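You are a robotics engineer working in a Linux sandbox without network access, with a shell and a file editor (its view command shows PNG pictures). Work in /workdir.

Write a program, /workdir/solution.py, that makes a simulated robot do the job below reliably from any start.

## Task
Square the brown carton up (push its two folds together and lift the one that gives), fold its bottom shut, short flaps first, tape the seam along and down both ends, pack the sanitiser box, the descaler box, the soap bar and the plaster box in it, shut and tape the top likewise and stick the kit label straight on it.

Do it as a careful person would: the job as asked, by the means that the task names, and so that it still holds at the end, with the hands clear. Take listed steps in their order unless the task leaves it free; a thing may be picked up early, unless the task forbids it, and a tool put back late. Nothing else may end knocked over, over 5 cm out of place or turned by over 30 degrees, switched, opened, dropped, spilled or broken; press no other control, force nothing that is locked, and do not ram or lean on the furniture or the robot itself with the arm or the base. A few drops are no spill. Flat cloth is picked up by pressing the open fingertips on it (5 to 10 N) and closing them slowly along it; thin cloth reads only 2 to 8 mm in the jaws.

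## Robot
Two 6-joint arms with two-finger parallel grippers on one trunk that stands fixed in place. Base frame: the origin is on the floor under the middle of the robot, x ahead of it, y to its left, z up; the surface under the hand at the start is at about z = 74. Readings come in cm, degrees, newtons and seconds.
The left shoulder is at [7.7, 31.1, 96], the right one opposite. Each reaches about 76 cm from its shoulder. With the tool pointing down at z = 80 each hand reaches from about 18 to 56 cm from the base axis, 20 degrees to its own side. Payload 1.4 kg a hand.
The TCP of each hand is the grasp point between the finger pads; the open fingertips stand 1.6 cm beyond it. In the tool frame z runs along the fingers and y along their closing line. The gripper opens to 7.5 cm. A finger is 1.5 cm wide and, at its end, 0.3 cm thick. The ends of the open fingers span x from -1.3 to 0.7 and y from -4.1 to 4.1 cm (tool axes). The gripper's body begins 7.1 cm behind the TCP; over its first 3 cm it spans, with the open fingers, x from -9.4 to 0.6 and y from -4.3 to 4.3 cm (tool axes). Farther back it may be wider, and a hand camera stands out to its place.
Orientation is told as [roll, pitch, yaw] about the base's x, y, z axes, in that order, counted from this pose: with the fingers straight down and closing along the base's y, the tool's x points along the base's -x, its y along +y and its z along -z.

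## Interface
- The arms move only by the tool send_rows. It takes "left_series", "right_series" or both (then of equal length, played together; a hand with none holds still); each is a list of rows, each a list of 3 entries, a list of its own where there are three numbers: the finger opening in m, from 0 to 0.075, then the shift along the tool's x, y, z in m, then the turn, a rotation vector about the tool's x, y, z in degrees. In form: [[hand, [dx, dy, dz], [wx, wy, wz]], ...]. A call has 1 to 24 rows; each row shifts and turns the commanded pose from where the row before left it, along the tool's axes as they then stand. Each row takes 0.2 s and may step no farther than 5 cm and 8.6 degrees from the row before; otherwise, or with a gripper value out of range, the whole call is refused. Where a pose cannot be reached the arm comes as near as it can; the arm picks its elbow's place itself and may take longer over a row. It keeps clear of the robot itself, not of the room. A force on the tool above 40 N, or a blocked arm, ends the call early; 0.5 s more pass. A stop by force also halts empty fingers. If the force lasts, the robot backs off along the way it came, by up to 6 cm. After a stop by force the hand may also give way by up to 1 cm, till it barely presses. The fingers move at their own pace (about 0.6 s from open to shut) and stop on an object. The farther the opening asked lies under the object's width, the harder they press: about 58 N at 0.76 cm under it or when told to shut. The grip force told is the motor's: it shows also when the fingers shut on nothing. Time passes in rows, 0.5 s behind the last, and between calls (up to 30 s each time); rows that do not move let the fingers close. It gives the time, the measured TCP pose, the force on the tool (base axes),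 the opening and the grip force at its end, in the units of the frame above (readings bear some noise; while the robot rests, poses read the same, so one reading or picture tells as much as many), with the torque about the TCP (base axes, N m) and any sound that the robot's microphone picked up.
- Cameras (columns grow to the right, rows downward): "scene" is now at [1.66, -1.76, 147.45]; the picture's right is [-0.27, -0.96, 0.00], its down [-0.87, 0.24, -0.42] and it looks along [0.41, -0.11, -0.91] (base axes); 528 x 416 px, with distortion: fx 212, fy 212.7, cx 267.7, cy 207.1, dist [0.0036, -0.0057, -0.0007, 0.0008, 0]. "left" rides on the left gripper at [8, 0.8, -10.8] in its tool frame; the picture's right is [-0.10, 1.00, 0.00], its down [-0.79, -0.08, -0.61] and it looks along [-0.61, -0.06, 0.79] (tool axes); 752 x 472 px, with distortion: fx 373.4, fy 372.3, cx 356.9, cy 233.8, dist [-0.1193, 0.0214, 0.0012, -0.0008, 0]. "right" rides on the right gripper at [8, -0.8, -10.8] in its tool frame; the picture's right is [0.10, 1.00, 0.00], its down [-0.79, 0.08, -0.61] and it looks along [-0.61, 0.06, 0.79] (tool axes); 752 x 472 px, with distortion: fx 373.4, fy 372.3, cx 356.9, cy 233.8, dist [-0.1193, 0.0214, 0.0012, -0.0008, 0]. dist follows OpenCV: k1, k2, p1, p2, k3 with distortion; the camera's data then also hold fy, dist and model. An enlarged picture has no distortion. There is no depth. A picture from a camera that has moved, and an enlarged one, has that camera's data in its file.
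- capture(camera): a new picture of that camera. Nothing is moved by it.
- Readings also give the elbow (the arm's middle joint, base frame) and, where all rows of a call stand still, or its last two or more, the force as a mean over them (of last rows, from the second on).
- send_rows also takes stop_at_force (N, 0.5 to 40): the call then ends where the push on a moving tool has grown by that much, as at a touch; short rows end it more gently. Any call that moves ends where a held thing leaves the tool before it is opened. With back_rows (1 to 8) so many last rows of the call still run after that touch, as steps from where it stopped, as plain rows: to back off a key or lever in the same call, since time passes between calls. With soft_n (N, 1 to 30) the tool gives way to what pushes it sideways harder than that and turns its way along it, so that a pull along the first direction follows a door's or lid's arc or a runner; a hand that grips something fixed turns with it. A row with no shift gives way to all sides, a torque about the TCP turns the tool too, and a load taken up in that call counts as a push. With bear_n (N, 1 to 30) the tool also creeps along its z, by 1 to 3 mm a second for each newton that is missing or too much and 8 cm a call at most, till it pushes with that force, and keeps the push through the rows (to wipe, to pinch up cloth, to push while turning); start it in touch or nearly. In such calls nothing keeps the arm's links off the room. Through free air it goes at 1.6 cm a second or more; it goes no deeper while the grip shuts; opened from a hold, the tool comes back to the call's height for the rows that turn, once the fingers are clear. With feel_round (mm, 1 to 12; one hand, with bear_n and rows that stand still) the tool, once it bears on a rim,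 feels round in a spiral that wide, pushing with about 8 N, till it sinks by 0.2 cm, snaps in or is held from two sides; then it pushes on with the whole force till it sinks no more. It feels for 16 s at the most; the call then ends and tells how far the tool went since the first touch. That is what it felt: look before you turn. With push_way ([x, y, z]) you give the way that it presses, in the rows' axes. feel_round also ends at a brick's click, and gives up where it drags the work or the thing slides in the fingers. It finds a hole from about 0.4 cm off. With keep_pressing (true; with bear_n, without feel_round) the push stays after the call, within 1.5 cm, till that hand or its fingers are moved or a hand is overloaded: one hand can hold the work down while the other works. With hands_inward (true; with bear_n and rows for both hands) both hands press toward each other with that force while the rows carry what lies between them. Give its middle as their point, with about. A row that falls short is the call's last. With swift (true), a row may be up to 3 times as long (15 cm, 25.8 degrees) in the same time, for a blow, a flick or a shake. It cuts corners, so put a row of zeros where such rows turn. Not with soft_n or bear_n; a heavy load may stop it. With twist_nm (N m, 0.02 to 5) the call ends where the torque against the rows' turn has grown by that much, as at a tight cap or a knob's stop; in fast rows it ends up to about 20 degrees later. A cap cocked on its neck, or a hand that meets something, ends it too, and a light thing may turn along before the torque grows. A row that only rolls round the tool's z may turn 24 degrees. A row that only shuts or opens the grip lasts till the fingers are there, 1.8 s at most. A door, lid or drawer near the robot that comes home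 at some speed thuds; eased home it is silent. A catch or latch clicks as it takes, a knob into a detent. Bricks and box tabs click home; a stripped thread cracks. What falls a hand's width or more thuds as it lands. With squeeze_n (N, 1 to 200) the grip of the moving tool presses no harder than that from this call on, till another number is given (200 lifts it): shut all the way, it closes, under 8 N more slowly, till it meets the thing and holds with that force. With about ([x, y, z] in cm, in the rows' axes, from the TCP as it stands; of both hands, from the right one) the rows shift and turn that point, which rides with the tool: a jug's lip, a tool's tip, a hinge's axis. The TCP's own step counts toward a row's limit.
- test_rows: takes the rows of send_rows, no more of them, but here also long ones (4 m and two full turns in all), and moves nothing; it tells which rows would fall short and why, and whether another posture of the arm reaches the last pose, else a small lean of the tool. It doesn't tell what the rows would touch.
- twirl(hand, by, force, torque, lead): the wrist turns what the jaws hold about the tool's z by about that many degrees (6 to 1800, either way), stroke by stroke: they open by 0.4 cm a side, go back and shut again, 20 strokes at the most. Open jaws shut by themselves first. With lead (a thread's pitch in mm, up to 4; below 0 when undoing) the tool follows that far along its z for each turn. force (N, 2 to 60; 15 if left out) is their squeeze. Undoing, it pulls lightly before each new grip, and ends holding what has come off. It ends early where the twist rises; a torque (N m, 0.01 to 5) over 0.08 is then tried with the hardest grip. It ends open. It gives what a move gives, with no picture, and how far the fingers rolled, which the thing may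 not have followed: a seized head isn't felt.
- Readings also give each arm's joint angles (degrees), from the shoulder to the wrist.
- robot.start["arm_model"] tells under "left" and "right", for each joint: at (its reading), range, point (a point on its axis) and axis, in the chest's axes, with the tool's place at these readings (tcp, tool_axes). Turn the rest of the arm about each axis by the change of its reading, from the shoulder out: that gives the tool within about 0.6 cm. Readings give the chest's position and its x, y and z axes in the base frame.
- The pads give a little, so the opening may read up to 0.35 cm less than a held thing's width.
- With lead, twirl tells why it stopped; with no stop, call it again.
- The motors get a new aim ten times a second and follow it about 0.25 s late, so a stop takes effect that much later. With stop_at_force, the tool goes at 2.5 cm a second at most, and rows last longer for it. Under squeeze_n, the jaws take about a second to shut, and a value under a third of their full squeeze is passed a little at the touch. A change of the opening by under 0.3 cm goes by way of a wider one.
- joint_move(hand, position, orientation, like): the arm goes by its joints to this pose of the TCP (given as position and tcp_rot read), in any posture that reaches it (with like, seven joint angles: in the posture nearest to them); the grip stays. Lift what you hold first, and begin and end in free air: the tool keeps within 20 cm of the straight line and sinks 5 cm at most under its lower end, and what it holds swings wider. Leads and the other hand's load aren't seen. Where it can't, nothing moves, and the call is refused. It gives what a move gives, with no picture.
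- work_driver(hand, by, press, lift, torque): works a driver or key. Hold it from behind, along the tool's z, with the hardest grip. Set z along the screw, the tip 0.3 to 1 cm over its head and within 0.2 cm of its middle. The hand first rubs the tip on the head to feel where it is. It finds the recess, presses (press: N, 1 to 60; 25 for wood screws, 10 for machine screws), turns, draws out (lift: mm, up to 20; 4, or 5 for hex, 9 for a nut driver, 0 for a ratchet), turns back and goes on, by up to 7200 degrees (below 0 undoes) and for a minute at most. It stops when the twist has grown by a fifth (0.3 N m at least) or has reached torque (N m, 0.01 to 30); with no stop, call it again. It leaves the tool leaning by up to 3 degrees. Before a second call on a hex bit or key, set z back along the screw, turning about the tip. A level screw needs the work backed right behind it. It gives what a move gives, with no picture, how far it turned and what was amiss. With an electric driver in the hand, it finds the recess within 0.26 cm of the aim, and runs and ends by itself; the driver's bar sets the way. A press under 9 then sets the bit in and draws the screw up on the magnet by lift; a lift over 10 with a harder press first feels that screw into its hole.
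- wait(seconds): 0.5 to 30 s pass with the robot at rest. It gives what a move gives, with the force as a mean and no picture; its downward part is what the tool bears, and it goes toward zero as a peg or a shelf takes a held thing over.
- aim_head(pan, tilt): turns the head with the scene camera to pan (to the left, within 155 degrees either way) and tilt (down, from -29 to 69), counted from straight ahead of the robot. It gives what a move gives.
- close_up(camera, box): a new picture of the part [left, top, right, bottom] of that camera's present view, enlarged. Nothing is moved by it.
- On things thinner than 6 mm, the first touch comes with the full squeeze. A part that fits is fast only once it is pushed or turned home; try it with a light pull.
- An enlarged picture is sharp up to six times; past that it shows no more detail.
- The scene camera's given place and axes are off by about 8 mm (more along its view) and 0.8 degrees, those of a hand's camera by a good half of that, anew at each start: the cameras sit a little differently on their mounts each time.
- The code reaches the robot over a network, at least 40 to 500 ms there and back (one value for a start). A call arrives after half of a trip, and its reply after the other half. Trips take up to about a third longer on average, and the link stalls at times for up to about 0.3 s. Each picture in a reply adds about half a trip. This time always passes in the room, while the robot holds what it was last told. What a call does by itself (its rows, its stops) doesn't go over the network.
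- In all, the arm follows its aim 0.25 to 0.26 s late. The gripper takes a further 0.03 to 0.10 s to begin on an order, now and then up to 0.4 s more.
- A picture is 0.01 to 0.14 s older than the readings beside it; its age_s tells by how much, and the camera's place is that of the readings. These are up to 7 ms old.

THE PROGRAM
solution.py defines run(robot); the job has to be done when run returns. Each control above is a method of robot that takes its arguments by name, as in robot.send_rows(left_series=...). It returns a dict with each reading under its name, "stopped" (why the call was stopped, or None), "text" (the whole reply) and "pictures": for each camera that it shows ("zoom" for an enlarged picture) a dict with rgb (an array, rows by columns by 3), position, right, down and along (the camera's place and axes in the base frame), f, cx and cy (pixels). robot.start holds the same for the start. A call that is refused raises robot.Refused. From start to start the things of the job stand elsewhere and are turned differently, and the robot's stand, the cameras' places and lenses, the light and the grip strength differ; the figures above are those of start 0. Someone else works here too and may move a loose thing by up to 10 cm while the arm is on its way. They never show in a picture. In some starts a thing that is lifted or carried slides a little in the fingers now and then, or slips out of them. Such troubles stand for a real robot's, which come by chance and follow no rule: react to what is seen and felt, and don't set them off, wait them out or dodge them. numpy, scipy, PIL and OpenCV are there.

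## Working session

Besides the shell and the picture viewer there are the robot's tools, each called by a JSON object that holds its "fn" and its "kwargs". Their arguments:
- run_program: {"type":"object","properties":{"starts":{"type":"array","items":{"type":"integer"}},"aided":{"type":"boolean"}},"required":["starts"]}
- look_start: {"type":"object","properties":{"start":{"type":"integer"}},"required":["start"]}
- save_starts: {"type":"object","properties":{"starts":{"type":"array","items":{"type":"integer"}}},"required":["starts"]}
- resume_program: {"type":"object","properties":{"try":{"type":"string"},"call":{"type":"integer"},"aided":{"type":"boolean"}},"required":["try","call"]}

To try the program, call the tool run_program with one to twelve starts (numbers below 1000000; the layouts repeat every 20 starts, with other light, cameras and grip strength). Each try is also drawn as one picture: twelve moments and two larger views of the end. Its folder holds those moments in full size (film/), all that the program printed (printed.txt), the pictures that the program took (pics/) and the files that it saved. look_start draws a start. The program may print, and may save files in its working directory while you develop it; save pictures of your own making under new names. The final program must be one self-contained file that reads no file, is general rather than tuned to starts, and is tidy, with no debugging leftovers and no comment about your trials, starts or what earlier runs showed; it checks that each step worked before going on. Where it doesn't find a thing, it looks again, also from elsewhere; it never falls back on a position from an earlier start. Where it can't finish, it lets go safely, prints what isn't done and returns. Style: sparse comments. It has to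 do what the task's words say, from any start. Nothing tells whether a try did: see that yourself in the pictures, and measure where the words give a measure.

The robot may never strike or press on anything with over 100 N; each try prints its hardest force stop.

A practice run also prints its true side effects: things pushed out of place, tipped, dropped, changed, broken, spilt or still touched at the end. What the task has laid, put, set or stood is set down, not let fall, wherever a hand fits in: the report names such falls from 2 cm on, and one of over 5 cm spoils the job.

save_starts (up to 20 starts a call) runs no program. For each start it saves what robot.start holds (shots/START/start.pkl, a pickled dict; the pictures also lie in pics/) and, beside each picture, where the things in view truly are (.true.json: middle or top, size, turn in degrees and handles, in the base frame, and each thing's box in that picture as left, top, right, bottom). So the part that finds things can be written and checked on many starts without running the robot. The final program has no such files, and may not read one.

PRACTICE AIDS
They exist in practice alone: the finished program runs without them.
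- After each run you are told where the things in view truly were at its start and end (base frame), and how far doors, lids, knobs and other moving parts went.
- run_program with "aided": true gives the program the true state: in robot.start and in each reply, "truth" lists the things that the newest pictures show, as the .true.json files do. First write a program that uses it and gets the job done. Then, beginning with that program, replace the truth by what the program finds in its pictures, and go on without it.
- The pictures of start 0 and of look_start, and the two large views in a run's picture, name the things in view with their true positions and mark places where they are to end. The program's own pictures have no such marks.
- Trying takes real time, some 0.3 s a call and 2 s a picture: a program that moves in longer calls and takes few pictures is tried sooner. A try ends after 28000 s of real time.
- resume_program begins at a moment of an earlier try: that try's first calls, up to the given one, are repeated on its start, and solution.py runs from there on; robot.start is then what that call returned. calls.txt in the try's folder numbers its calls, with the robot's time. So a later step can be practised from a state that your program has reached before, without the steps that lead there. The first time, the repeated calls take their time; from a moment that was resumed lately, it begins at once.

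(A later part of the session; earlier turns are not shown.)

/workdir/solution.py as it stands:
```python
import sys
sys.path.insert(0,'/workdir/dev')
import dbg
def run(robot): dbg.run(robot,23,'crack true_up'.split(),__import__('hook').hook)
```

```bash
cd /workdir; cat src/h_flaps.py
```

```text
# ---------------------------------------------------------------- flaps

class Flap:
    """A flap at the carton's upper end, about one point of its hinge."""

    def __init__(self, carton, side, shift=0.0):
        across, sign = Rz(carton.corner) @ carton.u, 1 if side in (PORT, FAR) else -1
        self.along, offset, drop = (carton.u, SHORT * across, 0) if side % 2 else (across, LONG * carton.u, 0.35)
        self.inward = sign * Rz(-90 if side % 2 else 90) @ self.along
        self.hinge = carton(0, 0, carton.rim - drop) + shift * self.along + sign * offset

    def out(self, angle):
        return self.inward * sin(angle) + Z * cos(angle)

    def normal(self, angle):
        return self.out(angle + 90)

    def point(self, angle, r, gap=0.0):
        return self.hinge + r * self.out(angle) - gap * self.normal(angle)

    def angle(self, fingertip):
        inward, up = (fingertip - self.hinge) @ self.inward, fingertip[2] - self.hinge[2]
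        return np.degrees(np.arctan2(inward, up) + np.arcsin(0.5 / max(1, np.hypot(inward, up))))

    def pinch(self, slant, angle, back=0.0, force=ZERO, grip=None, facing=1):
        R = frame(self.along * sin(slant) - self.out(angle) * cos(slant), -facing * self.along)
        p = self.point(angle, 4.6 + back / 3) - back * R[:, 2]
        return Way(p, R, force, np.cross(self.hinge - p, force), grip)

    def approach(self, axes, angle):
        return [tip(self.point(angle, r, 3), axes(angle), grip=0) for r in (9, 5.3)]

    def stroke(self, axes, start, end):
        return self.approach(axes, start) + [tip(self.point(a, 5.3), axes(a)) for a in np.linspace(start, end, 5)]

    def retreat(self, axes, angle):
        path = ((90, 5.3, 0.5), (75, 5.3, 1.5), (45, 5.3, 3.5), (20, 8, 3)) if angle >= 90 else ((0, 5.3, 2), (-10, 8, 3))
        return [tip(self.point(*at), axes(at[0])) for at in path]


def leaning(along, azimuth, first, last=None):
    """Tool axes for each angle of a flap, with the lean going from a first to a last one."""
    return lambda angle: lean(Rz(azimuth) @ along, np.interp(angle, (10, 70), (first, last or first)), -along)


def steady(R):
    return lambda angle: R


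class Folder(Squarer):
    """Folds the flaps of the standing carton, and moves it or turns it over."""

    SHUT = 77
    SLANTS = (0, 0.55), (0.25, 0.5), (0.4, 0.4), (0.5, 0.3), (0.25, 0.9), (0.8, 0.6), (0.8, 1.2), (1.4, 1.4)

    def true_up(self):
        """Takes both long flaps and pushes the two folds together, far past square: the walls spring back."""
        self.park()
        seeing = {'flaps': {PORT: (-60, 0), STARBOARD: (-20, 10)}, 'corners': (40, 55, 70, 85, 100)}
        carton = self.see_carton(**seeing)
        if carton.corner > 85:
            return
        sides, bends, end = {LEFT: PORT, RIGHT: STARBOARD}, {LEFT: -22, RIGHT: -10}, 137

        def way(name, slant, place, corner, effort=0.0, back=0.0, grip=None):
            push = -self.hands[name].arm.side * effort * Rz(corner) @ place.v
            angle = carton.flaps[sides[name]] if place is carton else bends[name]
            pinch = Flap(carton.changed(place, corner), sides[name], 0.5).pinch(slant, angle, back, push, grip)
            return pinch._replace(torque=pinch.torque - SHORT * effort * Z)
        first, last = (carton, carton.corner), (self.spot, 90)
        stations = [(carton.toward(self.spot, t), carton.corner + t * (end - carton.corner), 1.5 + 3.5 * t)
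                    for t in np.linspace(0.2, 1, 5)]
        slants = {name: self.choose(name, options, lambda slant: [
            way(name, slant, *station) for station in ((*first, 0, 7), first, *stations[::2], (*last, 0, 7))],
            ('carton', 'arm')) for name, options in ((LEFT, (50, 60, 40)), (RIGHT, (0, 15, -15, 30)))}

        def both(*stations, **options):
            self.move(**{name: [way(name, slants[name], *station) for station in stations] for name in HANDS}, **options)
        for name in HANDS:
            self.travel(name, way(name, slants[name], *first, 0, 7, 4.5))
        self.confirm_carton()
        both((*first, 0, 3.5), step=2)
        self.settle(*HANDS)
        both(first, step=1.5)
        self.settle(*HANDS)
        self.grip_card(*HANDS)
        both(*stations, step=1, hold=1)
        for effort in 6.5, 8, 9.5:
            lags = [hand.goal.p - hand.p for hand in (self.left, self.right)]
            if (lags[0] - lags[1]) @ Rz(end) @ self.spot.v < 1.2:
                break
            both((self.spot, end, effort), step=1, hold=1)
        self.call('wait', seconds=5)
        both((self.spot, (end + 90) / 2, 1), last, step=1, hold=1)
        both((*last, 0, 0, 5), hold=3)
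        both((*last, 0, 7), step=2)
        self.keep(carton.changed(self.spot, 90))
        self.park()
        if self.see_carton(**seeing).corner < 83:
            raise Trouble('the carton has not come square')

    def see_standing(self, **options):
        """Sees the carton, and first brings it back if it has left its spot."""
        self.park()
        for _ in range(3):
            carton = self.see_carton(**options)
            if norm(carton.o - self.spot.o) < 3.5 and abs(wrap(carton.yaw - self.spot.yaw)) < 9:
                return carton
            upright = [side for side in (PORT, FAR, STARBOARD) if abs(carton.flaps[side]) < 35]
            if upright:
                self.drag(upright)
            else:
                self.carry()
        raise Trouble('the carton does not stay on its spot')

    def drag(self, sides):
        """Slides the carton onto its spot by one of these flaps."""
        carton = self.carton

        def ways(side, slant, facing):
            flaps = [Flap(carton.changed(carton.toward(self.spot, t)), side) for t in (0, 0, 0.25, 0.5, 0.75, 1, 1)]
            return [flap.pinch(slant, carton.flaps[side], back, grip=grip, facing=facing)
                    for flap, back, grip in zip(flaps, (7, 0, 0, 0, 0, 0, 7), (4, 4, 0, 0, 0, 0, 4))]
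        name, *grasp = max(itertools.product(HANDS, sides, (0, 20, -20, 40, -40, 55), (1, -1)),
                           key=lambda option: self.ease(option[0], ways(*option[1:]), ('carton', 'arm')))
        before, first, *carried, after = ways(*grasp)
        self.travel(name, before)
        self.confirm_carton()
        self.go(name, first, step=2)
        self.settle(name)
        self.grip_card(name)
        self.go(name, [raised(way, 0.4) for way in carried], step=1.2, hold=2)
        self.set_grip(name, 4)
        self.go(name, after, step=2)
        self.keep(carton.changed(self.spot))
        self.park(name)

    def carry(self, turn=0):
        """Lifts the carton between two fingertips and sets it on its spot; spinning them turns it upright."""
        carton, spot = self.carton, self.spot
        centre = carton.middle + 1.15 * carton.axes[:, 2] * (-1 if carton.stance == INVERTED else 1)
        start, height = Place(centre, carton.yaw), centre[2] - TABLE
        rolls = np.linspace(-0.545 * turn, 0.545 * turn, 1 + abs(turn) // 45)
        high, low = (17, 6) if turn else (height + 2, height - 0.3)
        path = [(start, high, roll) for roll in rolls] + [(start.toward(spot, t), high - 1, rolls[-1]) for t in (0.5, 1)]
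        first, last = (start, height, rolls[0]), (spot, low, rolls[-1])
        steer = {name: ZERO for name in HANDS}

        def way(name, slant, place, z, roll, force=7.5, gap=0.0):
            arm = self.hands[name].arm
            point, inward = place(0, -arm.side * (7.35 + gap), z), arm.side * place.v
            R = frame(inward + slant[0] * place.u - slant[1] * Z, -X)
            for _ in range(4):
                R = R @ Rz(arm.side * (roll - arm.solve(point - 1.4 * R[:, 2], R)[0][5]))
            return tip(point, R, force * inward + (force > 0) * steer[name], 0)
        slants = {name: self.choose(name, self.SLANTS, lambda slant: [
            way(name, slant, place, z, 0.95 * roll, 0, gap) for place, z, roll in (first, *path, last)
            for gap in (0, 4)], ('carton', 'arm'))
            for name in HANDS}

        def both(*stations, **options):
            self.move(**{name: [way(name, slants[name], *station) for station in stations] for name in HANDS}, **options)

        def level():
            """Two soft arms that press on each other slide apart unless each is pushed back in line."""
            for name, hand in self.hands.items():
                lag = hand.goal.p - hand.p
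                steer[name] = np.clip(0.7 * steer[name] + 0.9 * (lag - (lag @ carton.v) * carton.v), -3.5, 3.5)
        for name in HANDS:
            self.travel(name, way(name, slants[name], start, height + 4, rolls[0], 0, 6))
        self.confirm_carton()
        both((*first, 0, 3), step=2)
        self.settle(*HANDS)
        both((*first, 0), step=1)
        both(first, step=0.7, hold=2)
        self.rescue = lambda: self.move(step=1, **{name: Way(vec(*hand.p[:2], TABLE + 10.5), force=hand.goal.force)
                                                  for name, hand in self.hands.items()})
        for station in ((start, (height + high) / 2, rolls[0]), path[0], *path, last):
            both(station, step=2 if station[1] == high else 1)
            level()
        self.rescue = None
        both((*last, 0), step=1)
        both((*last, 0, 4), (spot, low + 5, rolls[-1], 0, 6.5), step=1.5)
        self.keep(Carton(UPRIGHT, (*spot.o[:2], spot.yaw, 90, 0, 0, 0, 0)) if turn else carton.changed(spot))
        self.park()

    def turn_over(self):
        turns = {INVERTED: 180, FACING: 90, AVERTED: -90, UPRIGHT: 0}
        self.park()
        for _ in range(3):
            guesses = [Carton(stance, (*self.carton.values[:3], 90, *[90 * (stance == INVERTED)] * 4)) for stance in turns]
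            stance = self.see_carton(*guesses, by_tape=True).stance
            if stance == UPRIGHT:
                return
            self.carry(turns[stance])
        raise Trouble('the carton has not turned over')

    @contextlib.contextmanager
    def holding(self, name, side, bent):
        """Holds the carton by one flap, and gives the way that does so against a force."""
        flap, angle = Flap(self.carton, side, 2 if side == PORT else -1), self.carton.flaps[side]
        pinch, slants = flap.pinch, (40, 50, 60) if side == PORT else (20, 30, 40, 50)
        slant = self.choose(name, slants, lambda slant: [pinch(slant, angle, 7), pinch(slant, bent)], ('carton', 'arm'))
        self.travel(name, pinch(slant, angle, 7, grip=4))
        self.confirm_carton()
        self.go(name, pinch(slant, angle), step=2)
        self.settle(name)
        self.grip_card(name)
        self.go(name, pinch(slant, bent, force=-5 * Z), step=1)
        self.refit(self.carton.changed(flaps={side: bent}))
        yield lambda force: pinch(slant, bent, force=force - 5 * Z)
        self.park(OTHER[name])
        self.go(name, pinch(slant, bent))
        self.set_grip(name, 4)
        self.go(name, pinch(slant, bent, 7), step=2)
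        self.park(name)

    def press(self, name, flap, axes, angle, end, force, brace, r=5.3):
        """Bends a flap stage by stage, harder where it lags, while the other hand takes up the push."""
        for _ in range(12):
            goal, way = min(angle + 24, end), min(90, angle + 14)
            point = flap.point(goal, np.interp(goal, (90, 130), (r, r - 1)), 0.5)
            self.move(step=0.6, **{name: tip(point, axes(goal), force * flap.normal(way)),
                                   OTHER[name]: brace(force * cos(way))})
            now = flap.angle(self.hands[name].fingertip)
            if now > end - 5 or 136 < now < angle + 1:
                return
            if now < min(angle + 10, end):
                force += 1.2
            angle = max(now, angle)
        if angle < end - 20:
            raise Trouble('a flap does not give')

    def fold(self, name, flap, options, start, end, hold, force=4.5, seconds=5):
        axes = self.choose(name, options, lambda axes: flap.stroke(axes, start, end), ('carton', 'arm'))
        above, behind = flap.approach(axes, start)
        self.travel(name, above)
        self.go(name, behind, step=2)
        self.settle(name)
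        self.go(name, tip(flap.point(start, 5.3, 0.5), axes(start)), step=1)
        self.press(name, flap, axes, start if start < -25 else max(0, start), end, force,
                   lambda push: hold(-push * flap.inward))
        self.call('wait', seconds=seconds)
        self.go(name, flap.retreat(axes, end), step=1.5)

    def splay(self):
        """Bends the near flap outward, to make room for the hand in the carton."""
        ranges = {NEAR: (-90, 10), FAR: (-15, 15)}
        carton = self.see_standing(flaps=ranges)
        if carton.flaps[NEAR] < -55:
            return
        with self.holding(RIGHT, FAR, 0) as hold:
            flap = Flap(self.carton, NEAR, 1)
            flap.inward = -flap.inward
            options = [leaning(-carton.v, 0, angle) for angle in (20, 30, 40, 48)]
            self.fold(LEFT, flap, options, -carton.flaps[NEAR], 110,
                      lambda force: hold(force / 2 - 4 * Z))
            self.keep(self.carton.changed(flaps={NEAR: -72}))
        if self.see_carton(flaps=ranges).flaps[NEAR] > -55:
            raise Trouble('the near flap has not bent outward')

    def start_near_flap(self):
        """Bends the near flap halfway in; from then on it keeps the walls square."""
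        ranges = {NEAR: (-90, 90), PORT: (-50, 10), FAR: (-15, 15)}
        carton = self.see_standing(flaps=ranges)
        angle, u = carton.flaps[NEAR], carton.u
        if angle > 30:
            return
        with self.holding(RIGHT, FAR, 0) as hold:
            if angle < -25:
                options = [steady(thin(Rz(azimuth) @ u, slant)) for slant, azimuth in ((52, -15), (58, -25), (58, -40), (62, -55))]
                self.fold(LEFT, Flap(self.carton, NEAR, 2), options, angle, 30, hold, force=3.5)
                self.keep(self.carton.changed(flaps={NEAR: 0}))
            self.fold(LEFT, Flap(self.carton, NEAR), [leaning(u, -15, 52, 40), leaning(u, -25, 55, 45)], -5, 125, hold)
            self.keep(self.carton.changed(flaps={NEAR: 70}))
        if self.see_carton(flaps=ranges).flaps[NEAR] < 30:
            raise Trouble('the near flap has not bent inward')

    def shut_short_flaps(self):
        """Bends both short flaps far down into the carton, so that they spring back no more than level."""
        ranges = {NEAR: (55, 100), PORT: (-50, 10), FAR: (-15, 100)}
        carton = self.see_standing(flaps=ranges)
        far, u = carton.flaps[FAR], carton.u
        with self.holding(LEFT, PORT, -30 if carton.stance == INVERTED else -15) as hold:
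            self.fold(RIGHT, Flap(self.carton, NEAR), [leaning(u, 15, 15)], 60, 150, hold, seconds=12)
            self.keep(self.carton.changed(flaps={NEAR: 88}))
            if far < self.SHUT:
                options = [leaning(u, azimuth, slant, 24) for slant, azimuth in ((30, 0), (38, 8), (45, 12), (52, 15))]
                self.fold(RIGHT, Flap(self.carton, FAR), options, far - 10, 150, hold, seconds=12)
                self.keep(self.carton.changed(flaps={FAR: 88}))
        if min(self.see_carton(flaps=ranges).flaps[[NEAR, FAR]]) < self.SHUT:
            raise Trouble('a short flap stands too high')

    def bend_long_flap(self, name):
        """Bends the long flap on this hand's side down, with the other hand against the opposite wall."""
        other, ranges = OTHER[name], {PORT: (-50, 80), STARBOARD: (-20, 80)}
        carton = self.see_standing(flaps=ranges)
        u, v, sides = carton.u, carton.v, {LEFT: PORT, RIGHT: STARBOARD}
        flap, opposite = Flap(carton, sides[name], -2), Flap(carton, sides[other], -2)
        start = carton.flaps[sides[name]] - 10
        if start > 28:
            return
        options = {LEFT: [frame(-k * v + j * u - Z, -u) for k, j in ((0.6, 0.7), (0.7, 1), (0.9, 1.3))],
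                   RIGHT: [frame(0.6 * v + 0.25 * u - Z, -X)]}

        def wall(R, force=0.0, gap=0.6, z=-1.2):
            return tip(opposite.point(0, z, gap), R, force * opposite.inward, 0)
        axes = self.choose(name, map(steady, options[name]), lambda axes: flap.stroke(axes, start, 90), ('carton', 'arm'))
        R = self.choose(other, options[other], lambda R: [wall(R, 0, 5, 7), wall(R)], ('carton', 'arm'))
        above, behind = flap.approach(axes, start)
        self.travel(name, above)
        self.travel(other, wall(R, 0, 6, 8))
        self.confirm_carton()
        self.move(step=2, **{name: behind, other: wall(R, 0, 4)})
        self.settle(*HANDS)
        self.move(step=1, **{name: tip(flap.point(start, 5.3, 0.5), axes(0)), other: wall(R)})
        self.press(name, flap, axes, start + 15, 90, 6.5, lambda push: wall(R, push), r=5.8)
        self.call('wait', seconds=3)
        self.move(step=1.5, **{name: flap.retreat(axes, 90), other: [wall(R, 0, 4)] * 3 + [wall(R, 0, 6, 7)]})
        self.keep(carton.changed(flaps={sides[name]: 52}))
        self.park()
        if self.see_carton(flaps=ranges).flaps[sides[name]] < 38:
            raise Trouble('a long flap has not bent down')
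```

```bash
cd /workdir; cat src/i_tape.py src/j_pack.py
```

```text
# ---------------------------------------------------------------- taping

class Grasp(namedtuple('Grasp', 'p R')):
    """The tool's pose in the axes of the gun that it holds."""

    WEIGHT = 4.5 * Z

    def lying(self, place, z=0.0, load=0, grip=None):
        return Way(place(0, 0, GUN_HEIGHT + z) + place.R @ self.p, place.R @ self.R, load * self.WEIGHT,
                   load * np.cross(7 * place.u, self.WEIGHT), grip)

    def rolling(self, roller, along, pitch, force=ZERO):
        """The way that has the roller at a point, with the gun pitched down ahead by this angle."""
        axes = frame(np.cross(along, Z), along * cos(pitch) - Z * sin(pitch))
        arm = axes @ (GUN_ROLLER - self.p)
        return Way(roller - arm, axes @ self.R, force + self.WEIGHT,
                   np.cross(arm, force) + np.cross(6 * axes[:, 0], self.WEIGHT))

    def points(self, hand, points):
        """Where points of the gun are, by the hand's readings."""
        return hand.p + (points - self.p) @ self.R @ hand.R.T

    def balls(self):
        balls = np.array([(-3.5, 0, 0, 2), (1, 0, 0, 2), (12.7, 2.6, 0, 5.6), (19, -0.5, 0, 3), (23, -2.5, 0, 2.6)])
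        return np.c_[(balls[:, :3] - self.p) @ self.R, balls[:, 3]]


SHIFTING = Grasp(vec(2, 0, -0.7), lean(X, 10, -X))
TAPING = Grasp(vec(4, 0, -0.7), lean(X, 25, X))


class Taper(Folder):
    """Tapes the seam with the gun in the right hand, while the left one holds the long flaps down."""

    STEEP, SHALLOW, PUSH = 70, 44, 5.3

    def __init__(self, robot):
        super().__init__(robot)
        self.home = None

    def gun_ease(self, place, grasp):
        ways = [grasp.lying(place, z, grip=5) for z in (0, 10 if grasp is TAPING else 6)]
        return self.ease(RIGHT, ways, ('table', 'gun', 'arm'))

    def choose_rest(self):
        """A place for the gun from which it can be taken the right way round for taping."""
        zone = [self.spot.block((-14, 17), (-13, 10), (0, 9))]

        def free(place):
            outline = np.vstack([place.outline((-6.2, 7), (-1.5, 1.5), 3), place.outline((7, 24.6), (-4.6, 8), 3)])
            return min(gaps(np.c_[outline, np.zeros(len(outline))], zone).min(), self.gap(outline, ('gun', 'stand')) - 2,
                       self.inside(place(2, 0)) - 3, 3) - 0.1 * norm(place.o - self.gun.o) - 0.02 * place.yaw
        places = [Place((x, y), yaw) for x in range(26, 51, 3) for y in range(-72, -41, 3) for yaw in range(20, 101, 10)]
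        return max(sorted(places, key=free)[-250:], key=lambda place: 3 * free(place) + min(
            10, self.gun_ease(place, SHIFTING), self.gun_ease(place, TAPING)))

    def take_gun(self, grasp, height):
        gun = self.gun
        self.travel(RIGHT, grasp.lying(gun, 8, grip=5))
        self.confirm('tape gun', find_gun, gun, vec(20, 20, 0))
        self.move(right=grasp.lying(gun, 5))
        self.settle(RIGHT)
        self.move(right=grasp.lying(gun), step=1.5)
        self.settle(RIGHT)
        self.set_grip(RIGHT, 0, squeeze_n=200)
        if not 1.7 < self.right.opening < 2.8:
            raise Trouble("the gun's handle is not in the jaws")
        del self.things['gun']
        self.loads[RIGHT] = grasp.balls()
        self.rescue = lambda: self.put_gun(grasp, gun)
        self.move(right=grasp.lying(gun, height, 1), step=1.5, hold=1)

    def put_gun(self, grasp, place):
        if self.right.opening > 1.2:
            height = np.clip(self.right.goal.p[2] - grasp.lying(place).p[2], 3, 12)
            self.travel(RIGHT, grasp.lying(place, height, 1), ('table',) * int(height < 5), step=2)
            self.move(right=grasp.lying(place, 2, 1), step=1.5)
            self.settle(RIGHT)
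            self.move(right=[grasp.lying(place, 0, 1), grasp.lying(place)], step=0.7, hold=1)
            self.set_grip(RIGHT, 5)
            self.move(right=grasp.lying(place, 8))
        self.rescue, self.loads[RIGHT] = None, self.loads[RIGHT][:0]
        self.keep_gun(place)
        self.park(RIGHT)

    def shift_gun(self, place):
        self.take_gun(SHIFTING, 3)
        self.put_gun(SHIFTING, place)
        if norm(self.see_gun().o - place.o) > 2.5 or abs(wrap(self.gun.yaw - place.yaw)) > 12:
            raise Trouble('the gun does not lie where it should')

    def ready_gun(self):
        self.park()
        if self.gun_ease(self.see_gun(), TAPING) < 4:
            self.home = self.home or self.gun
            self.shift_gun(self.choose_rest())

    def return_gun(self):
        if self.home:
            self.park()
            self.see_gun()
            if norm(self.gun.o - self.home.o) > 2.5 or abs(wrap(self.gun.yaw - self.home.yaw)) > 12:
                self.shift_gun(self.home)

    def hold_flaps(self):
        """Presses both long flaps shut, with one finger on each."""
        carton = self.carton

        def fingers(z, force=0.0, posture=None):
            a, turn, slant = posture or chosen
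            way = Rz(turn) @ carton.u
            return tip(carton(a, 0, carton.top + 0.15 + z), lean(way, slant, -way), -force * Z, 6)
        chosen = self.choose(LEFT, ((-4, -15, 45), (-4, -22, 52), (-5.5, -28, 55)),
                             lambda posture: [fingers(z, 0, posture) for z in (0, 9)], ('carton', 'arm'))
        self.travel(LEFT, fingers(9))
        self.confirm_carton()
        self.move(left=fingers(6))
        self.settle(LEFT)
        self.move(left=[fingers(3, 3), fingers(0, 12), fingers(0, 17)], step=1, hold=2)
        self.keep(carton.changed(flaps=enumerate([90] * 4)))

    def change_hold(self):
        """Takes the left hand out of the gun's way, to the edge of its own flap."""
        carton = self.carton

        def finger(R, z, force=0.0):
            return tip(carton(1, 5, carton.top + z), R, -force * Z, 0)
        R = self.choose(LEFT, [frame(j * carton.u - k * carton.v - Z, -carton.u)
                               for k, j in ((0.8, 0.5), (1, 0.8), (1.3, 1.1))],
                        lambda R: [finger(R, 0), finger(R, 4)], ('carton', 'arm'))
        p = self.left.goal.p
        self.move(left=[Way(p), Way(p + 2 * Z - carton.u), Way(p + 3 * Z + 6 * carton.v)], step=1.5)
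        self.move(left=[finger(R, 3), finger(R, 0), finger(R, 0, 14)], step=1.5)

    def sight_gun(self, grasp):
        return grasp

    def run_tape(self):
        """Rolls a strip up the far wall, along the seam and down the near wall, and cuts it there."""
        carton, grasp, steep, shallow = self.carton, TAPING, self.STEEP, self.SHALLOW
        u = carton.u

        def at(a, z, pitch, force=ZERO):
            return grasp.rolling(carton(a, 0, carton.top + z), u, pitch, force)

        def roll(*ways, step=0.7, hold=0):
            self.move(right=ways, step=step, hold=hold)
            a, _, z = carton.local(grasp.points(self.right, GUN_ROLLER))
            return a, z - carton.top
        self.travel(RIGHT, at(15, 1, steep), step=2, hold=2)
        grasp = self.sight_gun(grasp)
        roll(at(14, -3, steep), at(13, -4.2, steep), step=1.5, hold=2)
        self.settle(RIGHT)
        self.sounds, push = '', self.PUSH
        far, _ = roll(at(11.65, -4.2, steep), at(11.65, -4.2, steep, -push * u), step=0.4, hold=3)
        far = np.clip(far, 9.5, 14)
        roll(at(far, -4.2, steep, -push * u), step=0.4, hold=3)
        roll(at(far, -2.5, steep, -push * u), step=0.4)
        far = min(far, roll(at(far, -0.5, steep, -push * u), step=0.4)[0])
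        a, _ = roll(at(far, 2, steep, -3 * u), step=0.4, hold=1)
        _, z = roll(at(min(a, far - 2.5), 1.3, steep, -6 * Z), step=0.5, hold=1)
        _, z = roll(at(far - 4.5, np.clip(z, -1, 3.5), steep, -6 * Z), step=0.5, hold=1)
        level = np.clip(z, -1, 3.5)
        self.change_hold()
        roll(at(far - 13, level, 55, -6 * Z))
        level = np.clip(roll(at(far - 19, level, shallow, -6 * Z))[1], -1, 3.5)
        if not any(roll(at(a, level, shallow, -5 * Z), hold=1)[1] < level - 0.7 for a in far - np.arange(19.7, 26, 0.7)):
            raise Trouble('the roller has not come to the near edge')
        near = far - 23.3
        roll(at(near, level - 1.3, shallow, 2 * u - 3 * Z), at(near, level - 2.5, shallow, push * u))
        roll(at(near, level - 6, shallow, push * u), step=0.5, hold=2)
        roll(at(near, level - 6, shallow + 10, push * u))
        roll(at(near - 2, level - 5, shallow + 6), step=1)
        roll(at(near - 3, 5, 60), step=1)

    def tape(self):
        self.ready_gun()
        self.see_standing(flaps={PORT: (30, 90), STARBOARD: (30, 90)})
        gun = self.gun
        self.take_gun(TAPING, 12)
        self.hold_flaps()
        self.run_tape()
        self.move(left=[Way(self.left.goal.p), Way(self.left.goal.p + 6 * Z + 6 * self.carton.v)], step=1.5)
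        self.park(LEFT)
        self.put_gun(TAPING, gun)
        self.see_carton()


# ---------------------------------------------------------------- packing and labelling

def on_good(good, shift, slant, up=0.0, grip=None):
    return Way(good(shift, 0, good.floor + good.size[2] - 0.2 + up), lean(good.u, slant, -good.u), grip=grip)


class Packer(Taper):
    """Packs the goods two by two, and sticks the label on."""

    SLOTS = {'sanitiser box': (2.2, 1), 'descaler box': (2.6, -1), 'soap bar': (-5.9, -1), 'plaster box': (-6.1, 1)}

    def packing_grasp(self, good):
        """Each box is held at the end that will be nearer to the carton's middle."""
        return (1.5 - good.size[0] / 2, 10) if self.SLOTS[good.name][0] > 0 else (good.size[0] / 2 - 1.7, 6)

    def good_ease(self, name, good, *grasp):
        return self.ease(name, [on_good(good, *grasp, up, 7) for up in (0, 7)], ('table', 'arm', good.name))

    def ends(self, good):
        return [Good(good.name, good.o, good.yaw + turn, good.floor) for turn in (0, 180)]

    def take_good(self, name, good, *grasp):
        hand = self.hands[name]
        self.travel(name, on_good(good, *grasp, 7, 7))
        self.confirm(good.name, lambda view: find_good(view, good.name, good.floor), good, vec(9, 9, 0))
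        self.go(name, on_good(good, *grasp, 3), step=2)
        self.settle(name)
        self.go(name, on_good(good, *grasp), step=1)
        self.settle(name)
        self.set_grip(name, 0, squeeze_n=20)
        self.go(name, on_good(good, *grasp), hold=2)
        if abs(hand.opening - good.size[1] + 0.1) > 0.5:
            raise Trouble(f'the {good.name} is not in the jaws')
        way = on_good(good, *grasp)
        self.loads[name] = np.array([np.r_[(good.middle + a * good.u - way.p) @ way.R, 2.6] for a in (-2, 2)])
        del self.things[good.name]
        self.rescue = lambda: self.put_good(name, good, *grasp)
        self.go(name, on_good(good, *grasp, 7), step=2)

    def put_good(self, name, good, *grasp):
        if self.hands[name].opening > 3:
            self.travel(name, on_good(good, *grasp, 7))
            self.go(name, on_good(good, *grasp, 2), step=2)
            self.settle(name)
            self.go(name, on_good(good, *grasp, -0.2), step=1, hold=1)
            self.set_grip(name, 7)
            self.go(name, on_good(good, *grasp, 7))
        self.rescue, self.loads[name] = None, self.loads[name][:0]
        self.keep_good(good)
        self.park(name)

    def packable(self, good):
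        return max(self.good_ease(RIGHT, end, *self.packing_grasp(end)) for end in self.ends(good))

    def plan_relay(self, good):
        """How a hand best sets a box down nearer to where the right one can take it for packing."""
        def free(place):
            outline = place.outline((-4.5, 4.5), (-4.2, 4.2), 0.5)
            return min(self.room(outline, (good.name,)), self.inside(outline), 3)
        table = [Good(good.name, (x, y), yaw, 0) for x in range(22, 48, 3) for y in range(-46, 12, 3)
                 for yaw in range(-60, 91, 30)]
        places = [(min(4 * gap, self.packable(place)), place) for place in table for gap in [free(place)] if gap > 0.5]
        places += [(self.packable(place), place) for old in self.board if old.name not in self.things
                   for place in [Good(good.name, old.o, old.yaw, BOARD)]]
        places = sorted(((min(worth, 9) - 0.04 * norm(place.o - good.o), place) for worth, place in places),
                        key=lambda pair: -pair[0])
        best = (-np.inf, None)
        for name in HANDS:
            grasps = [(min(9, self.good_ease(name, end, 0, slant)) - 0.04 * abs(slant), end, slant)
                      for slant in range(-40, 41, 10) for end in self.ends(good)]
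            for taking, end, slant in sorted(grasps, key=lambda grasp: -grasp[0])[:3]:
                for worth, place in places:
                    if taking < 0 or min(taking, worth) <= best[0]:
                        break
                    for turned in self.ends(place):
                        putting = self.good_ease(name, turned, 0, slant)
                        if putting > 1 and min(taking, worth, putting) > best[0]:
                            best = (min(taking, worth, putting), (name, end, turned, slant))
        return best

    def bring_near(self, good):
        for _ in range(2):
            ease = self.packable(good)
            worth, relay = self.plan_relay(good) if ease < 5 else (ease, None)
            if worth < ease + 2:
                break
            name, end, place, slant = relay
            self.take_good(name, end, 0, slant)
            self.put_good(name, place, 0, slant)
            good = self.see_good(good.name, place.floor)
        return good

    def packed(self, name):
        """Whether a box shows in the carton."""
        carton = self.carton
        view = self.look(carton.middle, vec(13, 13, 5))
        mouth = view.cover([cuboid(carton(0, 0, carton.rim), carton.R, vec(9.7, 6.7, 0))])
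        return any(area > 6 for area, _ in view.blobs(view.tint(GOODS[name][0]) * mouth, TABLE + 3, 2.6))

    def pack(self, name):
        carton = self.see_standing()
        if name not in self.things and self.packed(name):
            return
        good = self.bring_near(self.see_good(name, self.goods[name].floor))
        shift, slant = self.packing_grasp(good)
        good = max(self.ends(good), key=lambda end: self.good_ease(RIGHT, end, shift, slant))
        a, row = self.SLOTS[name]
        entry = min(a, -2.5 - shift)

        def inside(a, aside, up):
            box = Good(name, carton(a, 3.1 * row * aside), carton.yaw, 0.8 + 0.4 * aside + up)
            way, tilt = on_good(box, shift, slant), rot((13 if a > 0 else 12) * row * aside * carton.u)
            return Way(box.middle + tilt @ (way.p - box.middle), tilt @ way.R)
        self.take_good(RIGHT, good, shift, slant)
        self.travel(RIGHT, inside(entry, 0, 20))
        self.confirm_carton()
        self.move(right=inside(entry, 0, 17), step=2)
        self.settle(RIGHT)
        self.move(right=[inside(entry, 0, 7), inside(entry, 1, 4.3)], step=1)
        self.settle(RIGHT)
        self.move(right=[inside(entry, 1, 1), inside(a, 1, 1)], step=1, hold=1)
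        self.move(right=inside(a, 1, -0.3), step=0.7, hold=1)
        self.rescue, self.loads[RIGHT] = None, self.loads[RIGHT][:0]
        self.set_grip(RIGHT, good.size[1] + 1.2)
        self.move(right=[inside(a, 1, 4.3), inside(entry, 0, 7)], step=1)
        self.move(right=inside(entry, 0, 19), step=2)
        self.park()
        self.see_carton()
        if not self.packed(name):
            raise Trouble(f'the {name} does not show in the carton')

    def stick_label(self):
        """The left hand lays the label beside the seam, and the right one presses it on."""
        carton = self.see_standing()
        feeder, row = self.see_label(), -3.6

        def pinch(place, a, b, z, pitch, side, grip=None):
            return tip(place(a, b, z), frame(place.u * cos(pitch) - Z * sin(pitch), side * place.v), grip=grip)
        pitch, side = self.choose(LEFT, list(itertools.product((20, 26, 32, 40), (1, -1))), lambda option: [
            pinch(feeder, -9, 0, LABEL_HEIGHT, *option, 3), pinch(feeder, -3.2, 0, LABEL_HEIGHT, *option),
            pinch(carton, -3.2, row, carton.top + 1, option[0] + 8, option[1])], ('feeder', 'carton', 'arm'))
        self.travel(LEFT, pinch(feeder, -9, 0, LABEL_HEIGHT, pitch, side, 3), hold=1)
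        self.settle(LEFT)
        self.move(left=pinch(feeder, -3.2, 0, LABEL_HEIGHT, pitch, side), step=1)
        self.settle(LEFT)
        self.set_grip(LEFT, 0, squeeze_n=200)
        self.move(left=[pinch(feeder, a, 0, LABEL_HEIGHT + z, pitch, side)
                        for a, z in ((-3.4, 1), (-4, 2.5), (-5, 4.5), (-7, 7.5))], step=0.7)

        def laying(a, z):
            return pinch(carton, a, row, carton.top + z, pitch + 8, side)

        def arc(angle):
            return laying(4.5 - 7.7 * cos(angle), 7.7 * sin(angle))
        self.travel(LEFT, laying(-3.2, 8.4))
        self.settle(LEFT)
        self.confirm_carton()
        self.move(left=raised(arc(35), 1.5), step=1.5)
        self.settle(LEFT)
        self.move(left=[arc(angle) for angle in (35, 25, 15, 7)], step=0.5, hold=1)

        def finger(R, a, b, z, force=0.0):
            return tip(carton(a, row + b, carton.top + z), R, -force * Z, 0)

        def dab(a, b):
            self.move(right=[finger(R, a, b, 1.5), finger(R, a, b, 0), finger(R, a, b, 0, 5.5)], step=1, hold=2)

        def lift(by):
            self.move(right=[Way(self.right.goal.p), Way(self.right.goal.p + by * Z)], step=1.5)
        R = self.choose(RIGHT, [frame(k * carton.v + j * carton.u - Z, x) for k in (0.3, 0.6, 1) for j in (-0.3, 0, 0.3)
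                                for x in (-carton.u, carton.u, -carton.v)],
                        lambda R: [finger(R, a, 0, z) for a in (3, 0) for z in (0, 4)], ('carton',))
        self.travel(RIGHT, finger(R, 2.5, 0, 4))
        self.settle(RIGHT)
        dab(2.5, 0)
        lift(1.5)
        dab(0, 0)
        self.set_grip(LEFT, 0.8)
        self.move(left=laying(-6, 1.2), step=0.5, hold=1)
        self.move(left=laying(-12, 5), step=1)
        self.park(LEFT)
        for spot in (-2, 0), (-3.7, 2), (-3.7, -2), (0, -2), (3.7, -2), (3.7, 2), (0, 2):
            lift(1.5)
            dab(*spot)
        lift(5)
        self.park()
        self.see_carton()
```

```bash
cd /workdir; ls runs | tail -14; cat tools/log.sh; cat tools/go.sh; cat dev/dbg.py; cat dev/hook.py; cat dev/probe.py
```

```text
103_start6
104_start0
104_start15
104_start6
105_start6
106_start0
106_start10
106_start15
106_start6
106_start8
107_start0
107_start10
107_start3
107_start6
#!/bin/bash
# log.sh [n]: logs of the last n runs
for d in $(ls -d /workdir/runs/* | tail -${1:-1}); do echo "## $(basename $d)"; grep -v -e "${X:-^$}" $d/log.txt | sed 's/  */ /g;s/\[ /[/g;s/ \]/]/g;s/None/-/g'; done
#!/bin/bash
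# go.sh last "verbose steps": write the dev runner as solution.py
cat > /workdir/solution.py <<E
import sys
sys.path.insert(0,'/workdir/dev')
import dbg
def run(robot): dbg.run(robot,${1:-99},'$2'.split(),__import__('hook').hook)
E
# development only: runs src/*.py with logging, step marks and resume
import json, glob, pickle, os, sys, types, copy, time, traceback, numpy as np, cv2
import warnings; warnings.simplefilter("ignore",UserWarning)
np.set_printoptions(precision=1,suppress=True,linewidth=220)
def load(src='/workdir/src'):
    S=types.ModuleType('sol'); sys.modules['sol']=S
    for f in sorted(glob.glob(src+'/*.py')): exec(compile(open(f).read(),f,'exec'),S.__dict__)
    return S
def names(truth): return {t['name'].replace('brown carton','').strip() or 'C':t for t in truth or []}
def carton_error(S,c,T):
    "mean offset of the true hinges in the carton's place, yaw error, true corner, true flaps by side"
    pan=c.panels(); n=len(pan)//4; H=[pan[n*k+1][0]+pan[n*k+1][1]/2 for k in range(4)]; d=[]; F=[None]*4; dy=[]
    for k,t in T.items():
        if 'flap' not in k: continue
        p=np.array(t['pivot'])
        if (p-c.middle)@c.axes[:,2]<0: continue
        long='front' in k or 'back' in k
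        s=min((1,3) if long else (0,2),key=lambda s:S.norm(p-H[s])); d.append(c.R.T@(p-H[s])); F[s]=round(t['now'])
        if long: dy.append(S.wrap(S.bearing(t['axis'])-c.yaw,180))
    lw=T.get('left wall',{}).get('now'); bw=T.get('back wall',{}).get('now'); lw=lw if lw is not None else None if bw is None else 180-bw
    return (np.mean(d,0) if d else np.full(3,np.nan)),(np.mean(dy) if dy else np.nan),lw,F
def true_pose(S,T):
    import dbg_old
    try: c,R=dbg_old.pose(T); return f'C{c} {S.wrap(S.bearing(R[:,0]),180):.0f} up{R[:,1].round(1)}'
    except Exception: return ''
def run(robot,last=99,verbose=(),hook=None):
    S=load(); log=open('log.txt','w'); looks=open('looks.pkl','wb'); G=types.SimpleNamespace(n=0,step='',T={},clock=0,k=0,i=0,settled=[])
    def P(*a): print(*a,file=log,flush=True)
    S.print=lambda *a:(P('!!',*a),print(*a)); S.P=P; S.G=G
    def wrap(cls,name):
        def deco(f):
            old=getattr(cls,name); new=lambda s,*a,**k:f(old,s,*a,**k); new.__name__=name; setattr(cls,name,new)
        return deco
    @wrap(S.Body,'call')
    def _(old,s,c,**k):
        r=old(s,c,**k); G.n+=1; G.clock=r.get('clock',G.clock)
        if r.get('truth') is not None: G.T=names(r['truth'])
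        for l in r.get('text','').split('\n'):
            if l.startswith('heard') or 'short' in l: P('   ',G.n,l[:150])
        return r
    @wrap(S.Body,'play')
    def _(old,s,plans,**o):
        try: return old(s,plans,**o)
        finally:
            if s.reply.get('stopped') and 'stop_at_force' not in o: P('   STOP',G.n,s.reply['stopped'][:90])
            if G.step in verbose or s.reply.get('stopped') and 'stop_at_force' not in o:
                for n,pl in plans.items():
                    h=s.hands[n]; w=pl[-1][0]; c=s.carton.local if s.carton and s.carton.stance!='lying' else (lambda p:p)
                    P('  ',G.n,n[0].upper(),c(w.p),'err',c(h.p)-c(w.p),S.rotvec(h.R@w.R.T).round(),'F',h.force.round(),'o',h.opening,'ld',round(S.norm(h.command[0]-h.told[0]),1),
                      *([' '.join(''.join(w[0] for w in k.split())+'=%.0f'%t['now'] for k,t in G.T.items() if 'now' in t and abs(t['now'])>4),true_pose(S,G.T)] if n==list(plans)[0] and s.carton else []))
    @wrap(S.Body,'settle')
    def _(old,s,*n,**k):
        e=lambda:[round(10*S.norm(s.hands[m].p-s.hands[m].goal.p)) for m in n]; a=e(); old(s,*n,**k); G.settled+=[f'{m[0]}{x}>{y}' for m,x,y in zip(n,a,e())]
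    @wrap(S.Watcher,'look')
    def _(old,s,c,h):
        v=old(s,c,h); p=dict(v.picture); p['rgb']=cv2.imencode('.png',p['rgb'])[1]; G.k+=1
        pickle.dump(dict(k=G.k,n=G.n,i=G.i,step=G.step,by=sys._getframe(2).f_code.co_name,pic=p,mount=s.mount,white=s.white,clear=np.packbits(v.clear>0),T=G.T,carton=s.carton,
                         hands={n:(h.p,h.R,h.opening) for n,h in s.hands.items()}),looks); looks.flush()
        return v
    def tell(s,c,tag):
        d,dy,lw,F=carton_error(S,c,G.T)
        P(f'   {tag}#{G.k} {c.stance[:3]}',c.values.round().astype(int),f'm={s.match:.2f}',*(['err',d,round(dy,1) if dy==dy else '',lw,F] if G.T else []))
    for name,tag in ('see_flat','flat'),('see_carton','see'),('refit','refit'):
        @wrap(S.Watcher,name)
        def _(old,s,*a,tag=tag,**k):
            c=old(s,*a,**k); tell(s,c,tag); return c
    @wrap(S.Watcher,'seek')
    def _(old,s,what,*a,**k):
        f=old(s,what,*a,**k); key={'tape gun':'red tape gun','label':'kit label'}.get(what,what); t=G.T.get(key)
        if what!='flat carton': P(f'   {what}#{G.k}',f.o[:2],round(f.yaw),*(['err',(np.array(t.get('handles',[t['centre']])[0])-f.o)[:2],round(S.wrap(t['yaw']+90*(what=='label')-f.yaw,180))] if t else []))
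        return f
    @wrap(S.Watcher,'calibrate')
    def _(old,s):
        try: old(s)
        finally: P('   cal',s.mount,s.left.arm.offsets,s.right.arm.offsets)
    @wrap(S.Folder,'press')
    def _(old,s,name,flap,*a,**k):
        try: return old(s,name,flap,*a,**k)
        finally: h=s.hands[name]; P('   press',name[0],round(flap.angle(h.fingertip)),'r',round(S.norm(h.fingertip-flap.hinge),1),'f',round(S.norm(h.goal.force),1),*carton_error(S,s.carton,G.T))
    if hook: hook(S,G,P,wrap)
    job=S.Packer(robot); first=0; r=robot.start; states={}
    if r['clock']>0:
        found=[(f,st) for f in sorted(glob.glob('/workdir/runs/*/states.pkl'),reverse=True)[:40] for key,st in pickle.load(open(f,'rb')).items()
               if abs(key[0]-r['clock'])<20 and (np.allclose(key[1],r['left_position']+r['right_position'],atol=.6) if 'left_position' in r else True)]
        f,(first,G.n,d)=min(found,key=lambda x:abs(x[1][2]['clock']-r['clock'])); job.__dict__.update(d); P('resumed',f,first)
    steps=[s for _,part in S.plan(job) for s in part]
    for G.i,step in list(enumerate(steps))[first:last+1]:
        G.step=step[0].__name__; P('==',G.i,G.step,*step[1:],'call',G.n,'t',round(G.clock)); t0=time.time()
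        try: job.insist(*step)
        except S.Trouble as t: P('GAVE UP',t); break
        except Exception: P(traceback.format_exc()); return
        if G.settled: P('   settle',*G.settled); G.settled=[]
        job.call('wait',seconds=.5)
        d={k:v for k,v in job.__dict__.items() if k not in('robot','reply','rescue')}; d['clock']=G.clock
        w=d['whole']=copy.copy(d['whole']); w.__dict__={k:v for k,v in w.__dict__.items() if k in('size','f','centre','eye','R')}
        states[(G.clock,tuple(job.left.p)+tuple(job.right.p))]=pickle.loads(pickle.dumps((G.i+1,G.n,d))); pickle.dump(states,open('states.pkl','wb'))
    P('== end call',G.n,'t',round(G.clock))
    if hasattr(G,'after'): G.after(job)
def read_looks(S,run):
    f=open(glob.glob(f'/workdir/runs/{run}'+('' if run.endswith('/') else '*/')+'looks.pkl')[0],'rb'); out=[]
    while True:
        try: L=pickle.load(f)
        except EOFError: return out
        out.append(L)
def view_of(S,L):
    p=dict(L['pic']); p['rgb']=cv2.imdecode(p['rgb'],1); v=S.View(p,L['mount'],L['white'])
    v.clear=np.unpackbits(L['clear'])[:v.light.size].reshape(v.light.shape).astype(np.float32); return v
import numpy as np
def hook(S,G,P,wrap):
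    def gun(s,grasp,tag):
        t=G.T.get('red tape gun')
        if not t: return P('   gun',tag,'unseen')
        est=grasp.points(s.right,np.array([[0,0,0],[9.4,1.7,0]])); c=s.carton
        d=[c.R.T@(np.array(p)-e) for p,e in zip((t['handles'][0],t['centre']),est)]
        P('   gun',tag,'err handle',d[0],'centre',d[1],'roller b',round(d[0][1]+(d[1][1]-d[0][1])*23.3/9.4,1),t['yaw'],t['tilt'])
    @wrap(S.Taper,'sight_gun')
    def _(old,s,grasp,*a,**k):
        s.look(grasp.points(s.right,S.vec(12,0,0)),S.vec(12,12,8)); gun(s,grasp,f'#{G.k} before'); g=old(s,grasp,*a,**k)
        if g is not grasp: gun(s,g,'after')
        G.grasp=g; return g
    @wrap(S.Body,'move')
    def _(old,s,*a,**k):
        import sys
        old(s,*a,**k)
        if sys._getframe(2).f_code.co_name=='roll' and getattr(S,'ROLL',1):
            import dbg
            c=s.carton; h=s.right; g=G.grasp; goal=h.goal.p+(S.GUN_ROLLER-g.p)@g.R@h.goal.R.T; t=G.T.get('red tape gun'); tb=''
            if t: a0,a1=c.local(t['handles'][0]),c.local(t['centre']); tb=round(a0[1]+(a1[1]-a0[1])*23.3/9.4,1)
            P('    roll',c.local(goal)[::2]-(0,c.top),'is',c.local(g.points(h,S.GUN_ROLLER))-(0,0,c.top),'true b',tb,'carton',dbg.carton_error(S,c,G.T)[0])
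import numpy as np, pickle, re
def hook(S,G,P,wrap):
    globals().update({k:v for k,v in S.__dict__.items() if not k.startswith('__')})
    def after(s):
        Arm.MOST_LEAD=30; c=s.carton
        for name,p,ang in (LEFT,vec(46,-19,74.9),40),(LEFT,vec(46,-19,74.9),30),(RIGHT,vec(44,-19,74.9),10):
            h=s.hands[name]; out=(p-h.arm.base)*vec(1,1,0); R=lean(out,ang,-out)
            if h.arm.solve(*tip(p,R)[:2])[1]<1: P('unreachable',name,ang); continue
            s.travel(name,tip(p+3*Z,R,grip=0),('carton',))
            for rows,df in (24,1),(1,1),(4,1.4),(2,2),(8,.5):
                s.move(**{name:tip(p+2*Z,R)},step=1); s.move(**{name:tip(p-.3*Z,R)},step=1,hold=2); s.settle(name,tries=1)
                fs=np.arange(df,24.1,df); line=[]
                for k in range(0,len(fs),rows):
                    plan=h.commands([tip(p-.3*Z,R,-f*Z,0) for f in fs[k:k+rows]]); before=h.told; old=Hand.batch_size; Hand.batch_size=lambda h,r:min(24,len(r))
                    try: s.play({name:plan}); line.append('%.1f/%.0f'%(norm(h.command[0]-h.told[0]),h.force[2]))
                    except Trouble as t:
                        m=int(re.search(r'row (\d+)',str(t))[1]); cmd=plan[min(m,len(plan))-1][1]; qc=h.motors.solve(*cmd)[0]
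                        P(name,ang,rows,df,' '.join(line[-4:]),'STOP row',m,'of',len(plan),'f',fs[k+min(m,len(plan))-1],'lead',round(norm(cmd[0]-before[0]),1),'deg',round(norm(rotvec(cmd[1]@before[1].T))),qc-h.motors.solve(*before)[0],str(t)[45:80]); break
                    finally: Hand.batch_size=old
                else: P(name,ang,rows,df,' '.join(line[-4:]),'passed')
                s.move(**{name:Way(h.p)},step=1.5)
            s.move(**{name:Way(h.p+5*Z)}); s.park(name)
    G.after=after
```

```bash
cd /workdir; ls runs/107_start0; grep -n "STOP" runs/107_start*/log.txt | cut -c1-330
```

```text
calls.txt
film
film.png
log.txt
looks.pkl
pics
printed.txt
solution.py
states.pkl
runs/107_start0/log.txt:108:   STOP 323 stopped in row 14 (left hand): the arm was blocked (hand on something outside); the comman
runs/107_start0/log.txt:110:   STOP 324 stopped in row 6 (left hand): the arm was blocked (hand on something outside); the command
runs/107_start0/log.txt:113:   STOP 325 stopped in row 6 (left hand): the arm was blocked (hand on something outside); the command
runs/107_start0/log.txt:116:   STOP 326 stopped in row 6 (left hand): the arm was blocked (hand on something outside); the command
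runs/107_start0/log.txt:122:   STOP 356 stopped in row 14 (left hand): the arm was blocked (hand on something outside); the comman
runs/107_start0/log.txt:127:   STOP 386 stopped in row 14 (left hand): the arm was blocked (hand on something outside); the comman
runs/107_start10/log.txt:163:   STOP 369 stopped in row 3 (left hand): the arm was blocked (hand on something outside); the command
runs/107_start10/log.txt:168:   STOP 396 stopped in row 13 (left hand): the arm was blocked (hand on something outside); the comman
runs/107_start3/log.txt:108:   STOP 289 stopped in row 14 (left hand): the arm was blocked (hand on something outside); the comman
runs/107_start3/log.txt:110:   STOP 290 stopped in row 6 (left hand): the arm was blocked (hand on something outside); the command
runs/107_start3/log.txt:113:   STOP 291 stopped in row 6 (left hand): the arm was blocked (hand on something outside); the command
runs/107_start3/log.txt:116:   STOP 292 stopped in row 6 (left hand): the arm was blocked (hand on something outside); the command
```

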